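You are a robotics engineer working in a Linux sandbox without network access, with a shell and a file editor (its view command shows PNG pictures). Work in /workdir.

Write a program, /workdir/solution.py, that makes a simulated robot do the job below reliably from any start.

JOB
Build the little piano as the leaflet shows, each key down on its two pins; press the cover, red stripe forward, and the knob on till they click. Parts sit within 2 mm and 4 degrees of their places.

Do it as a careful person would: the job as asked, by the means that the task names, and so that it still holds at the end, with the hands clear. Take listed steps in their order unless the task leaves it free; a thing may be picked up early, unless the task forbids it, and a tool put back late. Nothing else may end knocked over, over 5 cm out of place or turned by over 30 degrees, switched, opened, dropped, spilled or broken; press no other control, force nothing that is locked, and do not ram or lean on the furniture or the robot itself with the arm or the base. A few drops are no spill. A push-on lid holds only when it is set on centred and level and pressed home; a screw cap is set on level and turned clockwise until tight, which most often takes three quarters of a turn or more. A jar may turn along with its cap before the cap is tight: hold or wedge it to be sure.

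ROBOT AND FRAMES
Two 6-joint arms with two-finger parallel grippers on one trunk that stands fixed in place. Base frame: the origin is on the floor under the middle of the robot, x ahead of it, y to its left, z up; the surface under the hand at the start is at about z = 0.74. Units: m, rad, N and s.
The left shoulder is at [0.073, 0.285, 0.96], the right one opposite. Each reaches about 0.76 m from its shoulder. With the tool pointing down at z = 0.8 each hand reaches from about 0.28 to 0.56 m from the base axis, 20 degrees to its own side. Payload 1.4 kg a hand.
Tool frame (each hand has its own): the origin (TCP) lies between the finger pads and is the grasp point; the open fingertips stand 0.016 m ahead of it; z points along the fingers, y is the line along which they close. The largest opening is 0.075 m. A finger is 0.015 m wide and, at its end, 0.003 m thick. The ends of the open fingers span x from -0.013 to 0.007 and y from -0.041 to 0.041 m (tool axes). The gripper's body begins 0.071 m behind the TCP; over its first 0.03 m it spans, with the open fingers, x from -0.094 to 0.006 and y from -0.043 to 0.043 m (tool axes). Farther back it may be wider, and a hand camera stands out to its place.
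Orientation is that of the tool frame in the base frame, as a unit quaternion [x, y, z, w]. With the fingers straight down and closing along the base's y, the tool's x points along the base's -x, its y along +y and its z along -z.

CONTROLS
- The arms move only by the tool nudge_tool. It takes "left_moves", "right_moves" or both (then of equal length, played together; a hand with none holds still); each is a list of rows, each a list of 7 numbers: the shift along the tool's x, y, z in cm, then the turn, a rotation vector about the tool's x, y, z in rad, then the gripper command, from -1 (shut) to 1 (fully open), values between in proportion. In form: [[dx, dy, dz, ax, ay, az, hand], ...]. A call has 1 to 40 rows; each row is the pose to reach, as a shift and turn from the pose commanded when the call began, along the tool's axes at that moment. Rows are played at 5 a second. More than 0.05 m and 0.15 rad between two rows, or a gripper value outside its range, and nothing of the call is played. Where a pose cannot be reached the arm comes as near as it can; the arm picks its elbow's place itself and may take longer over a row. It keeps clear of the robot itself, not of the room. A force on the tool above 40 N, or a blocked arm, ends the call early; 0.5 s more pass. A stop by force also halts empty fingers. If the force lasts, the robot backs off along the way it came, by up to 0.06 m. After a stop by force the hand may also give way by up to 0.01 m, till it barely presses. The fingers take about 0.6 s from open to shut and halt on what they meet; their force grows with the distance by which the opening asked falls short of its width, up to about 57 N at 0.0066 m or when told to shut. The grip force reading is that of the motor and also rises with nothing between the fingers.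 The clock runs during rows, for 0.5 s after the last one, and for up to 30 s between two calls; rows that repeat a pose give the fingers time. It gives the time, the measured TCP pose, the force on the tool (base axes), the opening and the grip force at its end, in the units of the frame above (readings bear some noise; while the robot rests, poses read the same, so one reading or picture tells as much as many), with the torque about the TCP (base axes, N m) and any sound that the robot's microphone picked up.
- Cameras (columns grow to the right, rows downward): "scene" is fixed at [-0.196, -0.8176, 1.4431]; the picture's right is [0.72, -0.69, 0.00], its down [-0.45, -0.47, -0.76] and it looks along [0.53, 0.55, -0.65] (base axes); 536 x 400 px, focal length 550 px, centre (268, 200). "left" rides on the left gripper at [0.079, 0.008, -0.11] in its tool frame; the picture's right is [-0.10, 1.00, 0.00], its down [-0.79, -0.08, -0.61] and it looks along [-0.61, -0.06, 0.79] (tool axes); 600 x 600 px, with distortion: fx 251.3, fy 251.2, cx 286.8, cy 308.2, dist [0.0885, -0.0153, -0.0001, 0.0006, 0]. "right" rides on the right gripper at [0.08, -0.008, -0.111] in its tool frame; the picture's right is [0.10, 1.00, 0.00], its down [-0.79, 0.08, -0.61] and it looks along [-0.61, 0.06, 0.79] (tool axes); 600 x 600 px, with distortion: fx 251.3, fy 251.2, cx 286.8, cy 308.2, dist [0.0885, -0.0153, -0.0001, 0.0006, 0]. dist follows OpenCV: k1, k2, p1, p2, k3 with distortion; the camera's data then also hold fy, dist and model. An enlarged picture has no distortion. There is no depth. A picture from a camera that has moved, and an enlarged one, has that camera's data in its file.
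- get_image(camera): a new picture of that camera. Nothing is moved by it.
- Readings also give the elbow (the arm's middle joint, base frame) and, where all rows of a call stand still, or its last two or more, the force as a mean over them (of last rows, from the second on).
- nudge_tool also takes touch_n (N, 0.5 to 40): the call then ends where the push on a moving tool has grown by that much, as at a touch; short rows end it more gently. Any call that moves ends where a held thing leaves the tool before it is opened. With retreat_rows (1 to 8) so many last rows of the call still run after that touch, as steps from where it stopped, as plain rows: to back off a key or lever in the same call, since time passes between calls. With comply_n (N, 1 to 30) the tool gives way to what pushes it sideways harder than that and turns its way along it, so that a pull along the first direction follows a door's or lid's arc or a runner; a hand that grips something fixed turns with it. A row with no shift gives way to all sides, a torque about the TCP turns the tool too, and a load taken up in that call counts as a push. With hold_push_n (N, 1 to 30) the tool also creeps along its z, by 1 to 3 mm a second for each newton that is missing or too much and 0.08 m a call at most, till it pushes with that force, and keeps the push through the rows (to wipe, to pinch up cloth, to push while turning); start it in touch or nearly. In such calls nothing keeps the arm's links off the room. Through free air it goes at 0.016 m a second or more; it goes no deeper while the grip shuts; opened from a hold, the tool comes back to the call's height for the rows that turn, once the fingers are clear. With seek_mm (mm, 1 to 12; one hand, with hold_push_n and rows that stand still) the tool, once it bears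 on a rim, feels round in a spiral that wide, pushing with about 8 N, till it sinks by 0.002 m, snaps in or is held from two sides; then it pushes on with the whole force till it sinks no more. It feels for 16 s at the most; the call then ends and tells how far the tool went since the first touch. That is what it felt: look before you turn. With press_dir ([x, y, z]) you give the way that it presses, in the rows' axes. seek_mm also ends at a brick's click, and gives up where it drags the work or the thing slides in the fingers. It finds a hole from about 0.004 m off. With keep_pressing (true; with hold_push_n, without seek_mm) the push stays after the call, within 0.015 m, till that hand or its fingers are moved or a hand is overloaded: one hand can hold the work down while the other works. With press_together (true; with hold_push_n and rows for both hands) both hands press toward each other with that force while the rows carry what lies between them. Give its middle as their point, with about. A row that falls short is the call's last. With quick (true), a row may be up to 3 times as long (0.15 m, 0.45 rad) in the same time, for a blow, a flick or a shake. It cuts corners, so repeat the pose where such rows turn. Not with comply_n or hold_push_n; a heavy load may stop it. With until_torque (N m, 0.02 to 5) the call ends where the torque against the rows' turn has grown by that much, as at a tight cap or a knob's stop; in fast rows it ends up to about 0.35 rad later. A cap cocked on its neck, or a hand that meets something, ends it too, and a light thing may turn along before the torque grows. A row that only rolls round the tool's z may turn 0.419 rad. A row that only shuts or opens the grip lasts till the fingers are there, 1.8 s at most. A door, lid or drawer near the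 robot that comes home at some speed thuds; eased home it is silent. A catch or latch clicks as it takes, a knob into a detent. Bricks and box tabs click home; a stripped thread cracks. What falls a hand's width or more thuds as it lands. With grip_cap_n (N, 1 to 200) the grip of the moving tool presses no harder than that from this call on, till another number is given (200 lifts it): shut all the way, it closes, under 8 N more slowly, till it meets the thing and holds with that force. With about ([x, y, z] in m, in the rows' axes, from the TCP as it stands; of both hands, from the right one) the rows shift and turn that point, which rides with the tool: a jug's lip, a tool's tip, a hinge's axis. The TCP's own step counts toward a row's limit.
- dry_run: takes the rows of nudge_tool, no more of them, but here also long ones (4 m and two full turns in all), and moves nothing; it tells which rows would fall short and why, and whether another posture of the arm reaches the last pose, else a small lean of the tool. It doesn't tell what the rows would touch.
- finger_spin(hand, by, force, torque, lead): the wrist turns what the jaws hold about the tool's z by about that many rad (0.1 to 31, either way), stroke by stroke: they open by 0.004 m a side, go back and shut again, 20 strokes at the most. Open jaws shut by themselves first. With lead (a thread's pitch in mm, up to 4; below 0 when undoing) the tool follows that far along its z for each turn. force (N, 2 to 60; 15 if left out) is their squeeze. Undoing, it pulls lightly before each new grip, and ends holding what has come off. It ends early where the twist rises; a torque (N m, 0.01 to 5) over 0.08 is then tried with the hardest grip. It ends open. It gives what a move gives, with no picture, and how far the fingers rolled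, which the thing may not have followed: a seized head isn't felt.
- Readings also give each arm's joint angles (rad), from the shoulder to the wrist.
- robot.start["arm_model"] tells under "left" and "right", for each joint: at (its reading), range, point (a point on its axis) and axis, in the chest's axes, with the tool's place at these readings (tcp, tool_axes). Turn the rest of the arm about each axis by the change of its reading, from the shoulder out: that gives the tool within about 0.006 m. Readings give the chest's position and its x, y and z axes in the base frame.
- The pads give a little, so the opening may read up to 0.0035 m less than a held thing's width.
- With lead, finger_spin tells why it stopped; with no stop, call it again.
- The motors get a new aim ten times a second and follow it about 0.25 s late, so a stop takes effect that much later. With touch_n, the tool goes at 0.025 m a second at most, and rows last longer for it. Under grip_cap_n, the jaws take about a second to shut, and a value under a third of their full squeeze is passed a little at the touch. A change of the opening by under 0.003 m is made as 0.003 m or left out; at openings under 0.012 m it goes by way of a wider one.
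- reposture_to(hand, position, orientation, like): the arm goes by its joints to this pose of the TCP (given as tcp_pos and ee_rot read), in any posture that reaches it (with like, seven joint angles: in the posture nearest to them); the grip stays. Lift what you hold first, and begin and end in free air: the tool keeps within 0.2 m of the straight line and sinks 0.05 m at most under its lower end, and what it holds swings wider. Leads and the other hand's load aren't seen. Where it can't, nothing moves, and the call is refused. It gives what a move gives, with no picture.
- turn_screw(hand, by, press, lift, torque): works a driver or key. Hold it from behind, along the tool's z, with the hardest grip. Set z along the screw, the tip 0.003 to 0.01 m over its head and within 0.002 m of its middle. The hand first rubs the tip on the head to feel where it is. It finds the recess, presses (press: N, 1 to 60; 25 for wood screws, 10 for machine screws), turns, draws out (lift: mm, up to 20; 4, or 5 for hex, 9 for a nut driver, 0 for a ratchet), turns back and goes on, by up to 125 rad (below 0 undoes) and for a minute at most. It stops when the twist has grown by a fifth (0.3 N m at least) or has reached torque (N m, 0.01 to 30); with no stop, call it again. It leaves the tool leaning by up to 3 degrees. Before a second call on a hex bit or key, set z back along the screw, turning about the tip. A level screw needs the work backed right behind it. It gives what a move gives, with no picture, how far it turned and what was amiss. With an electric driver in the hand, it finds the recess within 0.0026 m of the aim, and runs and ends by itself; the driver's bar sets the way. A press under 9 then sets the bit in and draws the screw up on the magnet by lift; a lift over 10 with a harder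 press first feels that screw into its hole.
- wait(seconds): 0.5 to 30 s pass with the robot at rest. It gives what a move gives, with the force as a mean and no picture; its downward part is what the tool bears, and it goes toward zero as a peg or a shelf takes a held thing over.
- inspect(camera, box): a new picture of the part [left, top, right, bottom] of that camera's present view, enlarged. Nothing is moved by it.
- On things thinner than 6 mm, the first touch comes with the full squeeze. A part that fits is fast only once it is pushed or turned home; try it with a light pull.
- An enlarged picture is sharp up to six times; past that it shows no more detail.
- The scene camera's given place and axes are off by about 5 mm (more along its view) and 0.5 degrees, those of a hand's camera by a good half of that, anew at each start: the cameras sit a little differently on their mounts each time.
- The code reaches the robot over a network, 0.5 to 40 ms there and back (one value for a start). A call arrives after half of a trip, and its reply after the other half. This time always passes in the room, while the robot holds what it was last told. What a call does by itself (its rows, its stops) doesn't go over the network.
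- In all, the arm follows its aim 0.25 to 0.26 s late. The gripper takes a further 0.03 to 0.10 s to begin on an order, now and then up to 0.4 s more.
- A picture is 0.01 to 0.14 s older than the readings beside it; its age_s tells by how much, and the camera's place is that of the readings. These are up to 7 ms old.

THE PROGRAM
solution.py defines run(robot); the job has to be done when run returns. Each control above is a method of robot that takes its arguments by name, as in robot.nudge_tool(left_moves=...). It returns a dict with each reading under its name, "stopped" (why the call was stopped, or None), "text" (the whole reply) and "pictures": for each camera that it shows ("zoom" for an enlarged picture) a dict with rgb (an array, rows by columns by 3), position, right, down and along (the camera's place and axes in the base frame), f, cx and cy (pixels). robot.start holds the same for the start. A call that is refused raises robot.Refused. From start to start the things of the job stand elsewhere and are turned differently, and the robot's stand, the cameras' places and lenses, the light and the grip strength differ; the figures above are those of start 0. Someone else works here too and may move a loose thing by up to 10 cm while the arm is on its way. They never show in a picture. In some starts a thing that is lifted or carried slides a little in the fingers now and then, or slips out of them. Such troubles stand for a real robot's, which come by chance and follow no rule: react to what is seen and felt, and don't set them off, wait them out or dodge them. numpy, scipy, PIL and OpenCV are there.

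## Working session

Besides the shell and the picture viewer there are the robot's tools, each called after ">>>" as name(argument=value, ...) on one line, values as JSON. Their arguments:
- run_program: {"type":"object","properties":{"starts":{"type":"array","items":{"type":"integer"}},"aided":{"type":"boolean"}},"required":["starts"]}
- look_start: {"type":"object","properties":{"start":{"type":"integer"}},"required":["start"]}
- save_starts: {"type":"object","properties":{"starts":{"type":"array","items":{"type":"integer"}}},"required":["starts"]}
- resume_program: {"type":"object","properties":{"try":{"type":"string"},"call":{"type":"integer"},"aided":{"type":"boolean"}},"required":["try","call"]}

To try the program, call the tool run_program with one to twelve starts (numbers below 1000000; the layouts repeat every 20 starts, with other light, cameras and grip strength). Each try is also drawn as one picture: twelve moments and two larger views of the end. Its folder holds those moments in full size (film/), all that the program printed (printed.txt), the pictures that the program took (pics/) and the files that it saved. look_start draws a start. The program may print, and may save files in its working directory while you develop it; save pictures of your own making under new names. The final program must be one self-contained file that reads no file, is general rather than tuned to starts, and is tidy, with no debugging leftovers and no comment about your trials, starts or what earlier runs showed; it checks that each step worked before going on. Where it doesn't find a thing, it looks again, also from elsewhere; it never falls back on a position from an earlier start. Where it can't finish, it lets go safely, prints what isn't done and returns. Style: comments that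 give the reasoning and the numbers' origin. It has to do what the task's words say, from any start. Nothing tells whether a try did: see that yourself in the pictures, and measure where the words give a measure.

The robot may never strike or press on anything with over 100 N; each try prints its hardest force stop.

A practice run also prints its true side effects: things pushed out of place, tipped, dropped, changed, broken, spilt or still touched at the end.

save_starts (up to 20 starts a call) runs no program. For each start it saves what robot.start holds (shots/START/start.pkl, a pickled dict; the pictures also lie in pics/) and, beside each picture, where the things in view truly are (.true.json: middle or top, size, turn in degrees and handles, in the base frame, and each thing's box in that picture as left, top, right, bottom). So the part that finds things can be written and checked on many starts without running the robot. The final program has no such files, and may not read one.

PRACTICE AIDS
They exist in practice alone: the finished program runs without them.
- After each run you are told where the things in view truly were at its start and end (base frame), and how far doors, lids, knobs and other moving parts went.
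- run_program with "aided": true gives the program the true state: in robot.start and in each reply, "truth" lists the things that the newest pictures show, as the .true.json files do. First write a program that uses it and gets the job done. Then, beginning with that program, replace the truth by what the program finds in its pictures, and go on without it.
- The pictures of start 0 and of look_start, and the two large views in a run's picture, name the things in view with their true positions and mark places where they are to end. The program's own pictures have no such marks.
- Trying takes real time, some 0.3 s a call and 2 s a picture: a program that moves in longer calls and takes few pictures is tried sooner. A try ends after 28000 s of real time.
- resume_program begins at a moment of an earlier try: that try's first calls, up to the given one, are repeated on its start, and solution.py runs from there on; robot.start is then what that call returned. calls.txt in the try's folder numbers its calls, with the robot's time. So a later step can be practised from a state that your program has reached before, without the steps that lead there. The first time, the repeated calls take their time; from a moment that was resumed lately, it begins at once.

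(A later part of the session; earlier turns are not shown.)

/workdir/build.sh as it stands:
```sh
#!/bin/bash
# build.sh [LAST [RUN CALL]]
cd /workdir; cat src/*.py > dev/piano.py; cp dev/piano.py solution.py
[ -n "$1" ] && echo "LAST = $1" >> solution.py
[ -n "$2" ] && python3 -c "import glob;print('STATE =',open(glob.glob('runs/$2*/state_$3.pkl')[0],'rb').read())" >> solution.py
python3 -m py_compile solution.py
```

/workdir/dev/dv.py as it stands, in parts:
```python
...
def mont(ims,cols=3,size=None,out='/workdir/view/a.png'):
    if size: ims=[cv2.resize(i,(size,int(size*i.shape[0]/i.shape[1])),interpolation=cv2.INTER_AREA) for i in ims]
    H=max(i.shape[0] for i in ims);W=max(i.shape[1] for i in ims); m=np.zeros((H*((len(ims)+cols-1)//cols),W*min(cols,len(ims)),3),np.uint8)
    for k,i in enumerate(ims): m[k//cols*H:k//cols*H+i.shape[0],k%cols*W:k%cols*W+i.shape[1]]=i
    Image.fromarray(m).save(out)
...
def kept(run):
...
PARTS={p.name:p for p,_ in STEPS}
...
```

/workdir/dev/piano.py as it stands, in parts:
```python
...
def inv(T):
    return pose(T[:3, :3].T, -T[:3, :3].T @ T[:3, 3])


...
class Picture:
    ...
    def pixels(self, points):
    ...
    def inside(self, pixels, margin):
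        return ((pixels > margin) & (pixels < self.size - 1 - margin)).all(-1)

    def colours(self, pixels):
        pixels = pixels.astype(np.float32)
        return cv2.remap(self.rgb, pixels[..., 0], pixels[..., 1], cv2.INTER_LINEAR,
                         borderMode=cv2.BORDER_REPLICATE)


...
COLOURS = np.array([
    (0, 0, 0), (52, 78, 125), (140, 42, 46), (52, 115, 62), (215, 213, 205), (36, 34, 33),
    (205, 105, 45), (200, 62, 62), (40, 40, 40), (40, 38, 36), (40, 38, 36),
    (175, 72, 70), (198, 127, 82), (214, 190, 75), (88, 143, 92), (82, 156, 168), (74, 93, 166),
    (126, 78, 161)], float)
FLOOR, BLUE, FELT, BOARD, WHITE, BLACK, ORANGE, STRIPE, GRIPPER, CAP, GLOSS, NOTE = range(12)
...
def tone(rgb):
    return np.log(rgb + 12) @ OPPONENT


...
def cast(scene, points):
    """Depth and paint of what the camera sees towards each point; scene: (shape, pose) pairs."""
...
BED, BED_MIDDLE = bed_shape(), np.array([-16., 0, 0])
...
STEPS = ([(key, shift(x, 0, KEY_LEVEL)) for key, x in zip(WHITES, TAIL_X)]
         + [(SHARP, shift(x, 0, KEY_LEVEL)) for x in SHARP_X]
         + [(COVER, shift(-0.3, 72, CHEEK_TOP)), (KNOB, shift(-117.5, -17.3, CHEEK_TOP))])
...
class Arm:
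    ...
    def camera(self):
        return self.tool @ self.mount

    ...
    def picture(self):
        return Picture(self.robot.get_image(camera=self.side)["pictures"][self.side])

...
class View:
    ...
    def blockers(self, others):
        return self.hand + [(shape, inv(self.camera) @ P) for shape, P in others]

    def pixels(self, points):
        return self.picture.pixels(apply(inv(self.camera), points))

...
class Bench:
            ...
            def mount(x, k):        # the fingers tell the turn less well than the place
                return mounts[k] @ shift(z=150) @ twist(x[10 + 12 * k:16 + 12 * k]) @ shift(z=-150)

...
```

>>> resume_program(try="044_start107", call=118, aided=true)

```text
start 107: the program ran to its end; ended at 499 s after 260 calls; force stops 0; side effects: none; picture: runs/050_start107/film.png
truly, at the start (base frame, m): key bed middle [0.475, 0.01, 0.765], turned -97.0 degrees; c note key middle [0.367, 0.283, 0.752], turned -1.0 degrees; sharp key middle [0.461, -0.21, 0.758], turned -87.0 degrees; d note key middle [0.58, 0.353, 0.752], turned -173.0 degrees; sharp key middle [0.462, -0.256, 0.758], turned -90.0 degrees; e note key middle [0.315, 0.283, 0.752], turned 1.0 degrees; f note key middle [0.471, 0.283, 0.752], turned 2.0 degrees; sharp key middle [0.463, -0.302, 0.758], turned -89.0 degrees; g note key middle [0.419, 0.283, 0.752], turned 0.0 degrees; sharp key middle [0.464, -0.348, 0.758], turned -91.0 degrees; a note key middle [0.523, 0.283, 0.752], turned -1.0 degrees; sharp key middle [0.465, -0.394, 0.758], turned -88.0 degrees; b note key middle [0.311, -0.261, 0.752], turned 8.0 degrees; top c note key middle [0.367, -0.284, 0.752], turned -178.0 degrees; key cover middle [0.575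, -0.3, 0.754], turned -89.0 degrees; volume knob middle [0.445, 0.408, 0.753], turned -90.0 degrees
truly, at the end (base frame, m): key bed middle [0.385, -0.032, 0.765], turned -90.0 degrees; c note key middle [0.384, 0.027, 0.779], turned -85.0 degrees; sharp key middle [0.461, -0.21, 0.758], turned -87.0 degrees; d note key middle [0.443, 0.108, 0.748], turned 76.0 degrees; sharp key middle [0.46, -0.256, 0.758], turned -90.0 degrees; e note key middle [0.309, 0.283, 0.752], turned 1.0 degrees; f note key middle [0.471, 0.283, 0.752], turned 2.0 degrees; sharp key middle [0.378, -0.047, 0.774], turned -80.0 degrees; g note key middle [0.419, 0.283, 0.752], turned 0.0 degrees; sharp key middle [0.422, -0.253, 0.785], turned -89.0 degrees; a note key middle [0.523, 0.283, 0.752], turned -1.0 degrees; sharp key middle [0.415, -0.186, 0.758], turned -94.0 degrees; b note key middle [0.311, -0.261, 0.752], turned 8.0 degrees; top c note key middle [0.379, -0.13, 0.767], turned -90.0 degrees; key cover middle [0.543, -0.16, 0.761], turned -80.0 degrees; volume knob middle [0.392, 0.238, 0.755], turned -88.0 degrees
C 1 from [374.  44. 815.] (array([ 10., -17., -36.]), 39, [0.759, 0.799])
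D 0.6 from [440. 163. 801.] (array([  3., -55., -53.]), 180, [0.74, 0.756])
E 0.0 from [291. 289. 823.] (array([ 18.,  -6., -71.]), 0, [0.744, 0.76])
top C 2 from [ 377. -121.  792.] (array([  2.,  -9., -25.]), 0, [0.759, 0.775])
sharp 0.9 from [373. -46. 819.] (array([  5.,  -1., -45.]), 60, [0.757, 0.791])
sharp 0.55 from [ 410. -182.  812.] (array([  5.,  -4., -54.]), 0, [0.744, 0.771])
sharp 0.3 from [ 430. -243.  808.] (array([  1., -10., -23.]), 0, [0.771, 0.799])
knob 0.5 from [386. 252. 821.] (array([  6., -14., -66.]), 89, [0.739, 0.771])
cover 0.6 from [ 490. -135.  808.] (array([ 53., -25., -47.]), 174, [0.74, 0.783])
```

```bash
cd /workdir; ./build.sh; cd dev; cat > fd.py <<'E'
from dv import *
import collections
def samples(runs=('048','049','050')):
    for run in runs:
        G=collections.OrderedDict()
        for tag,v,P,*a in kept(run):
            if tag=='fallen': G.setdefault(a[0],[]).append((v,a))
        for k,g in G.items():
            _,name,point,t,bed,n,loose=g[-1][1]
            piano=[(BED,np.eye(4))]+[(p.shape,s) for p,s in STEPS[:n-1]]
            yield run,k,PARTS[name],point,t,[v for v,_ in g],[(s,bed@P) for s,P in piano],[(PARTS[n].shape,T) for n,T in loose]
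def crop(v,c,half=130,size=260):
    u=v.pixels(np.array([c]))[0]; return cv2.resize(cv2.getRectSubPix(v.picture.rgb.astype(np.uint8),(2*half,2*half),tuple(map(float,u))),(size,size))
if __name__=='__main__':
    ims=[]
    for run,k,part,point,t,views,piano,loose in samples():
        if (run,k) in (('048',2),('049',0),('049',2),('049',7),('050',4)):
            ims+=[crop(v,np.array(t['centre'])*1e3,110,250) for v in views]+[np.zeros((250,250,3),np.uint8)]*(4-len(views))
    mont(ims,4)
E
python3 fd.py
```

```text
(no output)
```

View /workdir/view/a.png

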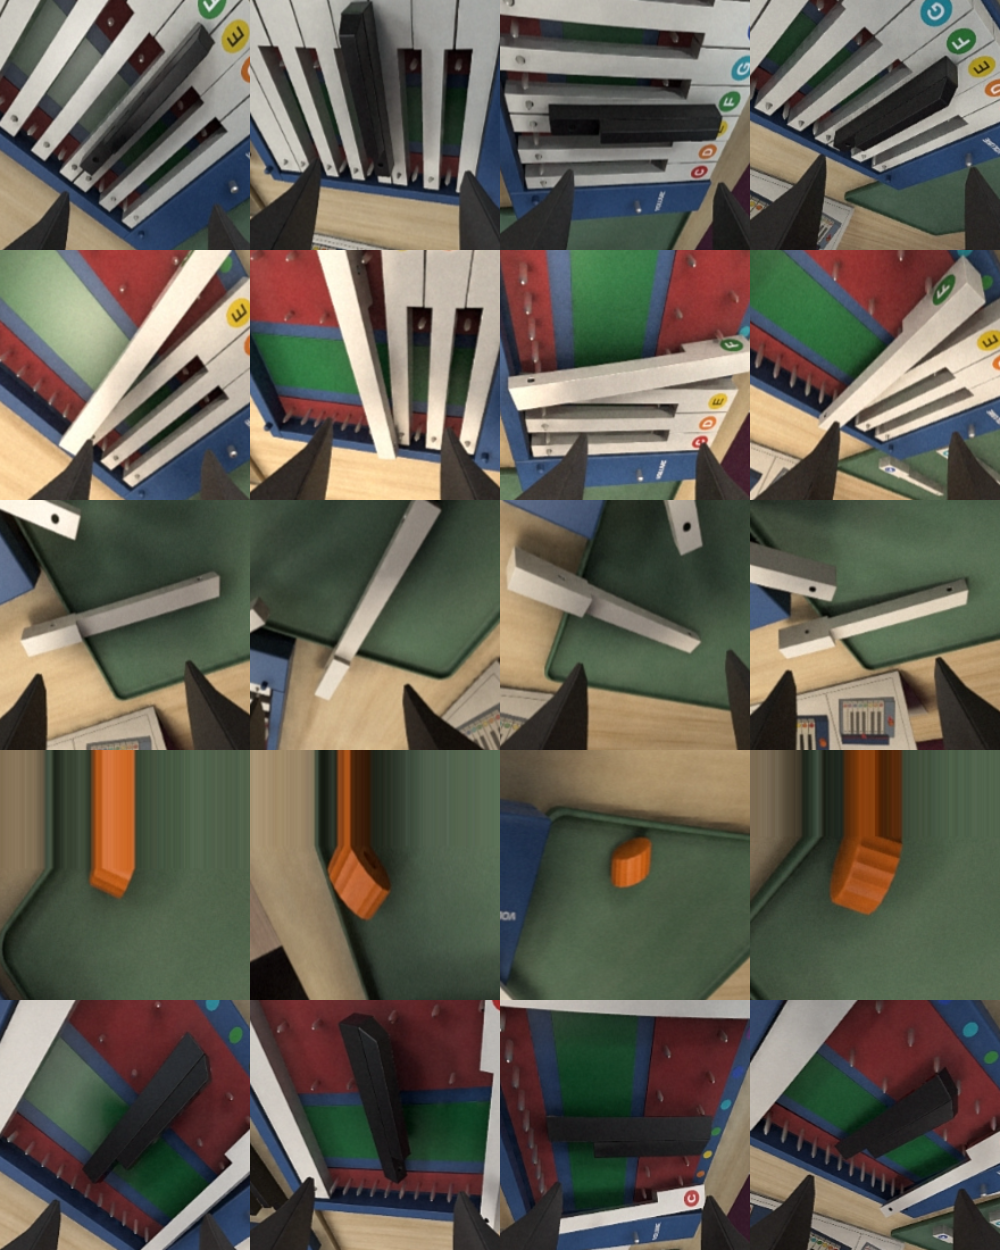

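```bash
cd /workdir/dev; cat > t46.py <<'E'
from dv import *
import collections
R=collections.defaultdict(list); rows=[]
for run in ['044_start%d'%s for s in (100,101,102,103,104,106,107,112,117,118)]+['042_start%d'%s for s in (33,34,35,36,39)]:
    n=0; D=collections.defaultdict(list)
    for tag,v,P,*a in kept(run):
        if tag!='bed' or a[3]<0.7 or a[0]<9: continue
        n+=1
        if n%4: continue
        p=P[0]; piano=[(BED,np.eye(4))]+[(q.shape,s) for q,s in STEPS[:a[0]-1]]
        others=[(s,a[2]@T) for s,T in piano]+([(PARTS[a[4]].shape,v.camera@inv(v.mount)@inv(a[5]))] if a[4] else [])
        rays=np.stack(np.meshgrid(np.arange(-1,1,.012),np.arange(-1.1,.9,.012),[1.]),-1)[:,:,0]
        paint=cast(v.blockers(others),rays.reshape(-1,3))[1].reshape(rays.shape[:2]).astype(np.uint8)
        t=tone(p.colours(p.pixels(rays))); k=np.ones((3,3)); ok=(cv2.erode(paint,k)==cv2.dilate(paint,k))&p.inside(p.pixels(rays),2)
        side='L' if v.mount[1,3]>0 else 'R'
        g=np.median(t[ok&(paint//2==GRIPPER)],0); w=np.median(t[ok&(paint==2*WHITE)],0); D[side].append(np.r_[g,w])
        for c in np.unique(paint[ok]): R[c].append(t[ok&(paint==c)][::5]-np.r_[0,g[1:]])
    for s,d in D.items(): print(run[-3:],s,np.mean(d,0).round(2),end=' | ')
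    print()
for c in sorted(R):
    t=np.vstack(R[c])
    if len(t)>100: print(c//2,c%2,len(t),tone(COLOURS[c//2]).round(2),np.percentile(t,[5,50,95],axis=0).T.round(2).tolist())
E
python3 t46.py
```

```text
100 R [ 3.46 -0.03 -0.04  4.47 -0.03 -0.01] | 100 L [ 3.46 -0.05 -0.07  4.61 -0.03 -0.02] | 
101 R [3.49 0.   0.   4.55 0.   0.03] | 101 L [ 3.33  0.01 -0.    4.73  0.01  0.04] | 
102 R [3.66 0.06 0.08 4.75 0.04 0.09] | 102 L [3.51 0.04 0.07 4.73 0.03 0.08] | 
103 R [3.23 0.01 0.02 4.53 0.   0.04] | 
104 R [ 3.53 -0.03 -0.04  4.66 -0.04 -0.02] | 104 L [3.49 0.   0.   4.61 0.01 0.05] | 
106 R [3.42 0.01 0.04 4.31 0.   0.08] | 
107 R [3.53 0.03 0.01 4.6  0.01 0.03] | 107 L [ 3.6  -0.02 -0.02  4.74 -0.02  0.01] | 
112 R [3.36 0.01 0.   4.64 0.   0.01] | 112 L [3.31 0.03 0.04 4.74 0.01 0.03] | 
117 R [3.55 0.06 0.1  4.62 0.04 0.12] | 117 L [3.6  0.03 0.08 4.7  0.02 0.1 ] | 
118 R [ 3.46  0.04 -0.    4.46  0.02  0.02] | 118 L [3.42 0.04 0.01 4.62 0.02 0.03] | 
t33 R [ 3.59 -0.   -0.05  4.7  -0.01 -0.01] | t33 L [ 3.69  0.01 -0.04  4.82  0.01  0.01] | 
t34 R [3.44 0.03 0.02 4.56 0.02 0.04] | t34 L [3.32 0.03 0.04 4.62 0.02 0.07] | 
t35 R [3.55 0.01 0.   4.65 0.   0.03] | t35 L [ 3.42 -0.   -0.02  4.56 -0.    0.01] | 
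t36 R [3.56 0.04 0.02 4.63 0.03 0.05] | t36 L [ 3.65  0.03 -0.01  4.79  0.03  0.04] | 
t39 R [3.4  0.04 0.04 4.58 0.03 0.06] | t39 L [ 3.34 -0.01 -0.02  4.73 -0.01  0.03] | 
0 0 229030 [ 2.16 -0.   -0.  ] [[3.31, 4.24, 4.59], [-0.17, 0.05, 0.09], [-0.01, 0.19, 0.24]]
1 0 58069 [ 3.94 -0.24 -0.48] [[3.25, 3.91, 4.2], [-0.27, -0.2, -0.09], [-0.47, -0.38, -0.21]]
1 1 936 [ 3.94 -0.24 -0.48] [[3.26, 3.57, 4.07], [-0.24, -0.16, -0.11], [-0.42, -0.33, -0.22]]
2 0 950 [3.79 0.73 0.37] [[2.52, 3.27, 3.87], [0.07, 0.37, 0.43], [0.07, 0.21, 0.28]]
3 0 1203 [ 3.86 -0.49  0.16] [[2.67, 3.47, 3.88], [-0.4, -0.21, -0.1], [0.02, 0.06, 0.1]]
4 0 69558 [4.7  0.01 0.03] [[4.09, 4.59, 4.8], [-0.03, -0.01, 0.01], [-0.01, 0.03, 0.05]]
4 1 1854 [4.7  0.01 0.03] [[3.46, 3.7, 3.85], [-0.09, -0.01, 0.12], [0.03, 0.07, 0.13]]
6 0 263 [4.11 0.44 0.84] [[3.06, 3.43, 3.88], [0.37, 0.42, 0.45], [0.66, 1.06, 1.21]]
6 1 103 [4.11 0.44 0.84] [[3.28, 3.72, 4.06], [0.35, 0.42, 0.44], [0.64, 0.88, 1.02]]
7 0 1283 [4.05 0.75 0.43] [[3.0, 4.0, 4.16], [0.58, 0.65, 0.8], [0.39, 0.44, 0.56]]
8 0 188938 [ 3.44 -0.    0.  ] [[2.96, 3.53, 4.55], [-0.09, 0.0, 0.33], [-0.08, 0.0, 0.24]]
8 1 7531 [ 3.44 -0.    0.  ] [[3.03, 3.41, 3.66], [-0.04, -0.0, 0.07], [-0.05, -0.0, 0.07]]
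9 0 6531 [3.4  0.03 0.05] [[2.35, 3.22, 3.79], [-0.08, -0.01, 0.05], [-0.09, -0.02, 0.03]]
9 1 3756 [3.4  0.03 0.05] [[2.94, 3.35, 3.61], [-0.04, -0.0, 0.03], [-0.03, 0.02, 0.06]]
10 0 110 [3.4  0.03 0.05] [[2.66, 2.96, 3.35], [-0.01, 0.05, 0.13], [-0.07, -0.0, 0.06]]
11 0 2128 [4.08 0.57 0.35] [[3.45, 3.94, 4.75], [0.02, 0.63, 0.79], [-0.01, 0.39, 0.52]]
12 0 1348 [4.3  0.29 0.49] [[3.68, 4.17, 4.78], [0.0, 0.33, 0.4], [0.01, 0.63, 0.95]]
13 0 1541 [4.41 0.08 0.74] [[3.35, 4.13, 4.43], [0.05, 0.08, 0.1], [0.38, 0.85, 1.09]]
14 0 1637 [ 4.14 -0.31  0.15] [[3.51, 4.0, 4.74], [-0.5, -0.41, -0.03], [-0.01, 0.17, 0.22]]
15 0 1658 [ 4.31 -0.41 -0.29] [[3.7, 4.24, 4.78], [-0.66, -0.51, -0.03], [-0.46, -0.36, -0.03]]
16 0 1336 [ 4.14 -0.14 -0.51] [[3.51, 4.03, 4.77], [-0.27, -0.18, -0.02], [-0.69, -0.57, -0.04]]
17 0 1207 [ 4.23  0.3  -0.36] [[3.61, 4.18, 4.81], [-0.01, 0.21, 0.33], [-0.39, -0.28, -0.02]]
```

```bash
cd /workdir; ls; wc -l src/*.py; cat build.sh exp.sh; ls dev
```

```text
__pycache__
build.sh
dev
exp.sh
pics
runs
shots
solution.py
src
start0
view
   79 src/a_geom.py
   35 src/b_pic.py
  288 src/c_fit.py
  124 src/d_things.py
  236 src/e_arm.py
  224 src/f_look.py
  187 src/g_bench.py
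  164 src/h_plan.py
  486 src/i_work.py
   14 src/j_run.py
   22 src/y_dev.py
   21 src/z_run.py
 1880 total
#!/bin/bash
# build.sh [LAST [RUN CALL]]
cd /workdir; cat src/*.py > dev/piano.py; cp dev/piano.py solution.py
[ -n "$1" ] && echo "LAST = $1" >> solution.py
[ -n "$2" ] && python3 -c "import glob;print('STATE =',open(glob.glob('runs/$2*/state_$3.pkl')[0],'rb').read())" >> solution.py
python3 -m py_compile solution.py
#!/bin/bash
# exp.sh FILE RUN CALL : dev build + experiment file
cd /workdir; ./build.sh 15 $2 $3; cat $1 >> solution.py; python3 -m py_compile solution.py
__pycache__
bedba.pkl
bedba.py
bedba2.py
bedba3.pkl
bedba3.py
bedobs.pkl
bedviews.pkl
cal.pkl
dv.py
e1.py
e2.py
e3.py
ed.py
fd.py
fine1.py
fing.pkl
kin.py
kincal.pkl
kincal.py
kincal2.py
kincal3.py
kincal4.py
last.py
lg.py
m1.py
mont.py
partobs.pkl
piano.py
piano_old.py
pic.py
reach.py
reach2.py
t1.py
t10.py
t11.py
t12.py
t13.py
t14.py
t15.py
t15b.py
t16.py
t17.py
t18.py
t19.py
t2.py
t20.py
t21.py
t22.py
t23.py
t24.py
t25.py
t26.py
t27.py
t28.py
t29.py
t3.py
t30.py
t31.py
t32.py
t33.py
t34.py
t35.py
t36.py
t37.py
t38.py
t39.py
t4.py
t40.py
t41.py
t42.py
t43.py
t44.py
t45.py
t46.py
t5.py
t6.py
t7.py
t8.py
t9.py
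vis.py
x.py
x1.py
x2.py
xd.py
xh.py
```

```bash
cd /workdir; cat src/a_geom.py src/b_pic.py src/c_fit.py
```

```text
import math
from contextlib import suppress
from itertools import product, takewhile

import cv2
import numpy as np
from scipy.optimize import least_squares
from scipy.spatial import ConvexHull, cKDTree
from scipy.spatial.transform import Rotation

# ----------------------------------------------------------------------------------------
# Poses: 4 x 4 matrices, millimetres and radians
# ----------------------------------------------------------------------------------------

DEG = math.pi / 180


def pose(rotation=np.eye(3), position=(0, 0, 0)):
    T = np.eye(4)
    T[:3, :3], T[:3, 3] = rotation, position
    return T


def shift(x=0., y=0., z=0.):
    return pose(position=(x, y, z))


def turn(x=0., y=0., z=0.):
    return pose(cv2.Rodrigues(np.array([x, y, z], float))[0])


def twist(v):
    """The pose for a shift v[:3] and a rotation vector v[3:]."""
    return shift(*v[:3]) @ turn(*v[3:])


def untwist(T):
    return np.r_[T[:3, 3], Rotation.from_matrix(T[:3, :3]).as_rotvec()]


def inv(T):
    return pose(T[:3, :3].T, -T[:3, :3].T @ T[:3, 3])


def apply(T, points):
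    return np.asarray(points, float) @ T[:3, :3].T + T[:3, 3]


def unit(v):
    v = np.asarray(v, float)
    return v / np.maximum(np.linalg.norm(v, axis=-1, keepdims=True), 1e-12)


def flat(x, y, z, yaw):
    return shift(x, y, z) @ turn(z=yaw)


def yaw_of(T):
    return math.atan2(T[1, 0] - T[0, 1], T[0, 0] + T[1, 1])


def tilt_of(T):
    return math.acos(min(1., max(-1., T[2, 2])))


def wrap(angle):
    return (angle + math.pi) % (2 * math.pi) - math.pi


def blend(A, B, t):
    return A @ twist(t * untwist(inv(A) @ B))


import time, pickle  #D
KEPT, CLOCK = [], time.time()  #D
np.set_printoptions(precision=1, suppress=True, linewidth=200)  #D
def log(*a): open('log.txt', 'a').write('%4d ' % (time.time() - CLOCK) + ' '.join('%.2f' % x if isinstance(x, float) else str(x) for x in a) + '\n')  #D
def keep(tag, view, pictures, *a): KEPT.append((tag, view.camera, view.arm.mount, view.arm.width, [{**p.__dict__, 'rgb': cv2.imencode('.jpg', p.rgb.astype(np.uint8), [1, 97, cv2.IMWRITE_JPEG_SAMPLING_FACTOR, cv2.IMWRITE_JPEG_SAMPLING_FACTOR_444])[1]} for p in pictures], *a))  #D
def brief(T): v = untwist(T); return np.r_[v[:3], np.degrees(v[3:])]  #D
# ----------------------------------------------------------------------------------------
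# Pictures
# ----------------------------------------------------------------------------------------

class Picture:
    """One picture with its lens. Points are given in the camera's frame."""

    def __init__(self, data):
        self.rgb = np.ascontiguousarray(data["rgb"][..., :3]).astype(np.float32)
        self.size = np.array(self.rgb.shape[1::-1])
        self.focal = np.array([data["f"], data.get("fy", data["f"])])
        self.centre = np.array([data["cx"], data["cy"]]) - 0.5    # pixels count from their middles
        self.dist = data.get("dist")
        self.scale = max(1., data["f"] / 251)       # its enlargement

    def pixels(self, points):
        depth = np.maximum(points[..., 2], 1e-3)
        x, y = np.clip(points[..., 0] / depth, -2, 2), np.clip(points[..., 1] / depth, -2, 2)
        if self.dist is not None:
            k1, k2, p1, p2, k3 = self.dist
            r2 = np.minimum(x * x + y * y, 4)
            k = 1 + r2 * (k1 + r2 * (k2 + r2 * k3))
            x, y = (x * k + 2 * p1 * x * y + p2 * (r2 + 2 * x * x),
                    y * k + p1 * (r2 + 2 * y * y) + 2 * p2 * x * y)
        return np.stack([x, y], -1) * self.focal + self.centre

    def inside(self, pixels, margin):
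        return ((pixels > margin) & (pixels < self.size - 1 - margin)).all(-1)

    def colours(self, pixels):
        pixels = pixels.astype(np.float32)
        return cv2.remap(self.rgb, pixels[..., 0], pixels[..., 1], cv2.INTER_LINEAR,
                         borderMode=cv2.BORDER_REPLICATE)


# ----------------------------------------------------------------------------------------
# Finding the pose of a known shape from its edges
# ----------------------------------------------------------------------------------------

# The things' usual colours in the hand cameras. Only the steps between them are looked for,
# so the light may differ. FLOOR is whatever a thing lies on, and is read from the picture.
COLOURS = np.array([
    (0, 0, 0), (52, 78, 125), (140, 42, 46), (52, 115, 62), (215, 213, 205), (36, 34, 33),
    (205, 105, 45), (200, 62, 62), (40, 40, 40), (40, 38, 36), (40, 38, 36),
    (175, 72, 70), (198, 127, 82), (214, 190, 75), (88, 143, 92), (82, 156, 168), (74, 93, 166),
    (126, 78, 161)], float)
FLOOR, BLUE, FELT, BOARD, WHITE, BLACK, ORANGE, STRIPE, GRIPPER, CAP, GLOSS, NOTE = range(12)
SIDE_SHADE = 0.6            # upright faces get about this share of the light
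# Brightness and two colour differences; brightness counts half, since shadows change it too.
OPPONENT = np.array([[0.29, 0.29, 0.29], [0.71, -0.71, 0], [0.41, 0.41, -0.82]]).T


def tone(rgb):
    return np.log(rgb + 12) @ OPPONENT


def tint(rgb):
    """The colour differences alone, in which a lamp's white reflection does not show."""
    return rgb @ (OPPONENT * [0, 0.025, 0.025])


def box(x0, x1, y0, y1, z0, z1):
    return np.array([(x, y, z) for x in (x0, x1) for y in (y0, y1) for z in (z0, z1)], float)


def drum(x, y, radius, z0, z1, sides=12):
    """An upright prism whose sides touch the circle."""
    angles, r = np.arange(sides) * 2 * math.pi / sides, radius / math.cos(math.pi / sides)
    return np.array([(x + r * math.cos(a), y + r * math.sin(a), z) for a in angles for z in (z0, z1)])


class Shape:
    """A thing made of convex solids, with points spread along their edges."""

    def __init__(self, step):
        self.step, self.solids, self.edges = step, [], np.zeros((0, 10))

    def add(self, corners, colour, rounded=0., edges="all"):
        """Adds the hull of corners, grown by rounded. edges: "all", "top" or "none"."""
        hull = ConvexHull(corners)
        normals = [hull.equations[:, :3]]
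        top = corners[:, 2].max() - 1e-6
        rows = [self.edges]
        for i, neighbours in enumerate(hull.neighbors):
            for k, j in enumerate(neighbours):
                n1, n2 = hull.equations[i, :3], hull.equations[j, :3]
                if j < i or n1 @ n2 > 0.9999:
                    continue
                a, b = corners[np.delete(hull.simplices[i], k)]
                if rounded:
                    normals.append([unit(n1 + n2)])
                if edges == "all" or edges == "top" and min(a[2], b[2]) > top:
                    length = np.linalg.norm(b - a)      # short edges tell much, so they get more points
                    count = max(1, round(length / self.step), min(10, round(2 * length / self.step)))
                    rows.append([[*(a + (b - a) * t), *unit(b - a), *unit(n1 + n2), rounded]
                                 for t in (np.arange(count) + 0.5) / count])
        normals = np.unique(np.vstack(normals).round(6), axis=0)
        paints = 2 * colour + ((normals[:, 2] < 0.5) & (not rounded) & (edges == "all"))
        reach = (corners @ normals.T).max(0) + rounded
        self.solids.append((corners + rounded * np.sign(corners - corners.mean(0)), normals, reach, paints))
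        self.edges = np.vstack(rows)
        return self

    @property
    def corners(self):
        return np.vstack([solid[0] for solid in self.solids])


def merged(body):
    """One shape for the search, from a list of (shape, shift)."""
    whole = Shape(1.)
    whole.solids = [(corners + P[:3, 3], normals, reach + normals @ P[:3, 3], paints)
                    for shape, P in body for corners, normals, reach, paints in shape.solids]
    return whole


def cast(scene, points):
    """Depth and paint of what the camera sees towards each point; scene: (shape, pose) pairs."""
    rays = points / points[:, 2:]
    u, v = rays[:, 0].copy(), rays[:, 1].copy()
    depth, paint = np.full(len(rays), 1e9), np.full(len(rays), 2 * FLOOR)
    for shape, T in scene:
        eye = inv(T)[:3, 3]
        for corners, normals, reach, paints in shape.solids:
            c = apply(T, corners)
            if c[:, 2].max() < 1:
                continue
            i = np.arange(len(rays))
            if c[:, 2].min() > 1:
                c = c[:, :2] / c[:, 2:]
                low, high = c.min(0), c.max(0)
                i = i[(u > low[0]) & (u < high[0]) & (v > low[1]) & (v < high[1])]
                if not len(i):
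                    continue
            slope = rays[i] @ (T[:3, :3] @ normals.T) + 1e-12
            t = (reach - normals @ eye) / slope
            entries = np.where(slope < 0, t, -1e9)
            entry = entries.max(1)
            hit = (entry < np.where(slope > 0, t, 1e9).min(1)) & (entry > 0) & (entry < depth[i])
            depth[i[hit]], paint[i[hit]] = entry[hit], paints[entries[hit].argmax(1)]
    return depth, paint


class EdgeMatch:
    """Where the edges that a body should show lie in one picture.

    body is a list of (shape, pose in the body) and T its pose in the camera; others are the
    things around it. Each edge is looked for up to reach pixels to either side.
    """

    def __init__(self, picture, body, T, others, reach):
        placed = [(shape, T @ P) for shape, P in body]
        X, along, out, radius = (np.vstack(column) for column in zip(*[
            (apply(P, s.edges[:, :3]), s.edges[:, 3:6] @ P[:3, :3].T, s.edges[:, 6:9] @ P[:3, :3].T,
             s.edges[:, 9:]) for s, P in placed]))
        across = unit(np.cross(along, X))
        across *= np.where((across * out).sum(1) < 0, -1, 1)[:, None]
        X = X + radius * across             # the outline of a rounded edge
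        i = np.flatnonzero((X[:, 2] > 25) & picture.inside(picture.pixels(X), 8))

        # An edge counts if nothing hides it and each of its sides shows one paint for 3 pixels.
        pixel = X[i, 2:] / picture.focal[0]
        near, far = np.maximum(1.2 * pixel, 0.4) * across[i], np.maximum(3 * pixel, 0.8) * across[i]
        depth, paint = cast(placed + others, np.vstack([X[i] + d for d in (0, -near, near, -far, far)]))
        paint = paint.reshape(5, -1)
        clean = ((depth[:len(i)] > X[i, 2] - 1.5 - 2 * radius[i, 0]) & (paint[1] != paint[2])
                 & (paint[1] == paint[3]) & (paint[2] == paint[4]))
        i, inner, outer = i[clean], paint[1, clean], paint[2, clean]
        self.expected, self.index, self.facing, self.found = 0, i[:0], np.zeros((0, 2)), np.zeros(0, bool)
        self.rows, self.offsets, self.points = np.zeros((0, 6)), np.zeros(0), np.zeros((0, 3))
        if len(i) < 3:
            return
        X, along, across = X[i], along[i], across[i]
        at = picture.pixels(X)
        tangent = picture.pixels(X + along) - at
        normal = unit(tangent[:, ::-1] * [-1, 1])
        gain = ((picture.pixels(X + 0.2 * across) - at) * normal).sum(1) / 0.2      # pixels per mm
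        normal, gain = normal * np.sign(gain)[:, None], np.abs(gain)
        tangent = unit(tangent) * np.clip(0.4 * np.linalg.norm(tangent, axis=1), 0.5, 2)[:, None]
        steps = np.arange(-int(reach) - 5., int(reach) + 6)
        line = at[:, None] + normal[:, None] * steps[:, None]
        profile = sum(picture.colours(line + k * tangent[:, None]) for k in (-2, -1, 0, 1, 2)) / 5

        tones, t = tone(np.stack([COLOURS, SIDE_SHADE * COLOURS], 1).reshape(-1, 3)), tone(profile)
        wanted = tones[inner] - tones[outer]
        glossy = np.isin([inner // 2, outer // 2], (GLOSS, CAP))
        on_floor = outer == 2 * FLOOR
        if on_floor.any():
            floor = t[:, -2:].mean(1)
            floor[np.linalg.norm(tones[inner] - floor, axis=1) < 0.3] = np.median(floor[on_floor], axis=0)
            wanted[on_floor] = (tones[inner] - floor)[on_floor]
            # A sharp's faces mirror lamps and floor and may be of any grey: its outline is where
            # the floor's colour ends.
            outline = on_floor & glossy[0]
            unlike = np.linalg.norm((t - floor[:, None])[outline], axis=2, keepdims=True)
            t[outline], wanted[outline] = np.tanh(unlike / 0.4) * [0.4, 0, 0], (0.4, 0, 0)
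        contrast = np.linalg.norm(wanted, axis=1)

        seen = (t[:, :-4] + t[:, 1:-3] - t[:, 3:-1] - t[:, 4:]) / 2
        strength = (seen * unit(wanted)[:, None]).sum(2)
        # Any step will do at its other edges, but they lie so close that the search has to be narrow.
        shiny = (glossy.all(0) | np.isin([inner, outer], (2 * GLOSS, 2 * CAP)).any(0)) & ~on_floor
        strength[shiny], contrast[shiny] = np.linalg.norm(seen[shiny], axis=2), 0.7 * (reach < 3.5 * picture.scale ** 0.7)
        peak = (strength[:, 3:-3] >= strength[:, 2:-4]) & (strength[:, 3:-3] >= strength[:, 4:-2])
        likeness = np.maximum(strength / (np.linalg.norm(seen, axis=2) + 1e-6), 0)
        merit = (np.minimum(strength / (0.5 * contrast[:, None] + 1e-6), 1) * likeness ** 2)[:, 3:-3] * peak
        best = (merit * (1 - 0.4 * (steps[5:-5] / (reach + 1)) ** 2)).argmax(1)
        n = np.arange(len(i))
        usable = contrast > 0.3
        found = usable & (merit[n, best] > 0.3)
        # A fold may not show at all, nor a key's shaded or mirroring side against a tray.
        faint = (inner // 2 == outer // 2) | glossy.all(0) | np.isin(inner, (2 * WHITE + 1, 2 * GLOSS + 1))
        usable &= found | ~faint

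        # To a fraction of a pixel: the middle of the slope between the two colours.
        window = profile[n[:, None], best[:, None] + np.arange(2, 9)]
        level = (window * (window[:, :2].sum(1) - window[:, -2:].sum(1))[:, None]).sum(2)
        slope = np.maximum(level[:, :-1] - level[:, 1:], 0) ** 2
        offsets = steps[5:-5][best] + slope @ np.arange(-2.5, 3) / (slope.sum(1) + 1e-9)

        points, across = apply(inv(T), X), across @ T[:3, :3]
        self.rows = (gain[:, None] * np.hstack([across, np.cross(points, across)]))[found]
        self.offsets, self.points, self.index = offsets[found], points[found], i[found]
        self.facing = unit(across[usable, :2]) ** 2
        self.expected, self.at, self.normal, self.found = usable.sum(), at[usable], normal[usable], found[usable]


class Fit:
    """The pose in the camera at which a body's edges fit the pictures best.

    guess is where it is thought to be; spread tells how well (mm along and rad about the body's
    axes, at the point pivot). The search narrows by the steps of reaches, given in pixels of
    the plain view.
    """

    def __init__(self, pictures, body, guess, spread, others, reaches, pivot=(0, 0, 0), start=None):
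        centre = shift(*pivot)
        body = [(shape, inv(centre) @ P) for shape, P in body]
        prior = np.diag(1 / np.array(spread, float) ** 2)
        guess = guess @ centre
        T = guess if start is None else start @ centre
        for reach in reaches:
            self.matches = [EdgeMatch(p, body, T, others, reach * p.scale ** min(1, 0.3 + reach / 8))
                            for p in pictures]
            reach *= max(p.scale for p in pictures) ** min(1, 0.3 + reach / 8)
            rows = np.vstack([m.rows for m in self.matches])
            offsets = np.concatenate([m.offsets for m in self.matches])
            pull, move = prior @ untwist(inv(T) @ guess), np.zeros(6)
            # Errors along an edge go together, so that a point is worth about one pixel.
            for scale in np.geomspace(reach, max(0.45, reach / 6), 6):
                weights = 1 / (1 + ((offsets - rows @ move) / scale) ** 2) ** 2 / max(1., reach / 3) ** 2
                information = rows.T @ (rows * weights[:, None]) + prior
                move = np.linalg.solve(information, rows.T @ (weights * offsets) + pull)
            T = T @ twist(move)
        self.pose, self.covariance = T @ inv(centre), np.linalg.inv(information)
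        # A long thing fits along its sides wherever it is slid, so the score is the share of
        # edge points met among those across x or among those across y, whichever is less.
        facing = np.vstack([m.facing for m in self.matches])
        met = np.concatenate([m.found for m in self.matches])
        met[met] = np.abs(offsets - rows @ move) < np.maximum(1.2, 0.35 * np.linalg.norm(rows[:, :3], axis=1))
        self.shares = facing[met].sum(0) / (facing.sum(0) + 4)
        self.score, self.support = self.shares.min(), (facing[met].sum(0) * self.shares)


class Pattern:
    """How a shape looks from above on a plain floor, to be searched for at every turn."""

    def __init__(self, shape, cell, turns, span=2 * math.pi, border=9., look=tone):
        self.look = look
        low, high = shape.corners.min(0), shape.corners.max(0)
        self.middle, self.size, self.cell = (low + high) / 2, (high - low) / 2, cell
        self.yaws = np.arange(turns) * span / turns
        n = math.ceil((np.linalg.norm((high - low)[:2]) / 2 + border) / cell)
        grid = np.stack(np.meshgrid(*[np.arange(-n, n + 1.) * cell] * 2, [0]), -1).reshape(-1, 3)
        colours = COLOURS.copy()
        colours[FLOOR] = (135, 128, 98)
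        self.kernels = []
        for yaw in self.yaws:
            T = turn(x=math.pi) @ shift(z=-5000) @ turn(z=yaw) @ shift(*-self.middle)
            paint = cast([(shape, T)], grid * [1, -1, 1] + [0, 0, 5000])[1].reshape(2 * n + 1, -1)
            disc = cv2.getStructuringElement(cv2.MORPH_ELLIPSE, (2 * round(border / cell) + 1,) * 2)
            mask = cv2.dilate((paint > 1).astype(np.float32), disc)
            look = cv2.GaussianBlur(self.look(colours[paint // 2]).astype(np.float32), (0, 0), 1.)
            look = (look - look[mask > 0].mean(0)) * mask[..., None]
            self.kernels.append((mask, look / np.linalg.norm(look)))

    def search(self, picture, camera, blockers, centre, radius, count, least):
        """The best places within radius of the floor's point centre, by normalised correlation.

        Gives (score, pose) pairs, in the frame in which camera and centre are given.
        """
        extent = radius + self.cell * (len(self.kernels[0][0]) // 2)
        ticks = np.arange(-extent, extent, self.cell)
        world = np.stack(np.meshgrid(ticks, ticks, [self.middle[2]]), -1)[:, :, 0] + centre
        points = apply(inv(camera), world)
        pixels = picture.pixels(points)
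        seen = (points[..., 2] > 40) & picture.inside(pixels, 1)
        seen[seen] = cast(blockers, points[seen])[1] == 2 * FLOOR
        if seen.sum() < 100:
            return []
        look = self.look(picture.colours(pixels)).astype(np.float32)
        look[~seen] = np.median(look[seen], axis=0)
        look = cv2.GaussianBlur(look - look[seen].mean(0), (0, 0), 0.8)
        stack = np.dstack([look, (look ** 2).sum(2)])
        scores = []
        for mask, kernel in self.kernels:
            sums = cv2.filter2D(stack, -1, mask, borderType=cv2.BORDER_CONSTANT)
            energy = sums[..., 3] - (sums[..., :3] ** 2).sum(2) / mask.sum()
            product = sum(cv2.filter2D(look[..., c], -1, kernel[..., c], borderType=cv2.BORDER_CONSTANT)
                          for c in range(3))
            scores.append(product / np.sqrt(np.maximum(energy, 0) + 0.01 * mask.sum()))
        best, which = np.max(scores, axis=0), np.argmax(scores, axis=0)
        best[~seen | (np.hypot(ticks, ticks[:, None]) > radius)] = 0
        places = []
        while len(places) < count and best.max() > least:
            at = np.unravel_index(best.argmax(), best.shape)
            T = flat(*world[at], self.yaws[which[at]]) @ shift(*-self.middle)
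            places.append((best[at], T))
            local = apply(inv(T), world) - self.middle
            best[(np.abs(local[..., :2]) < np.maximum(0.8 * self.size[:2], 11)).all(2)] = 0
        return places
```

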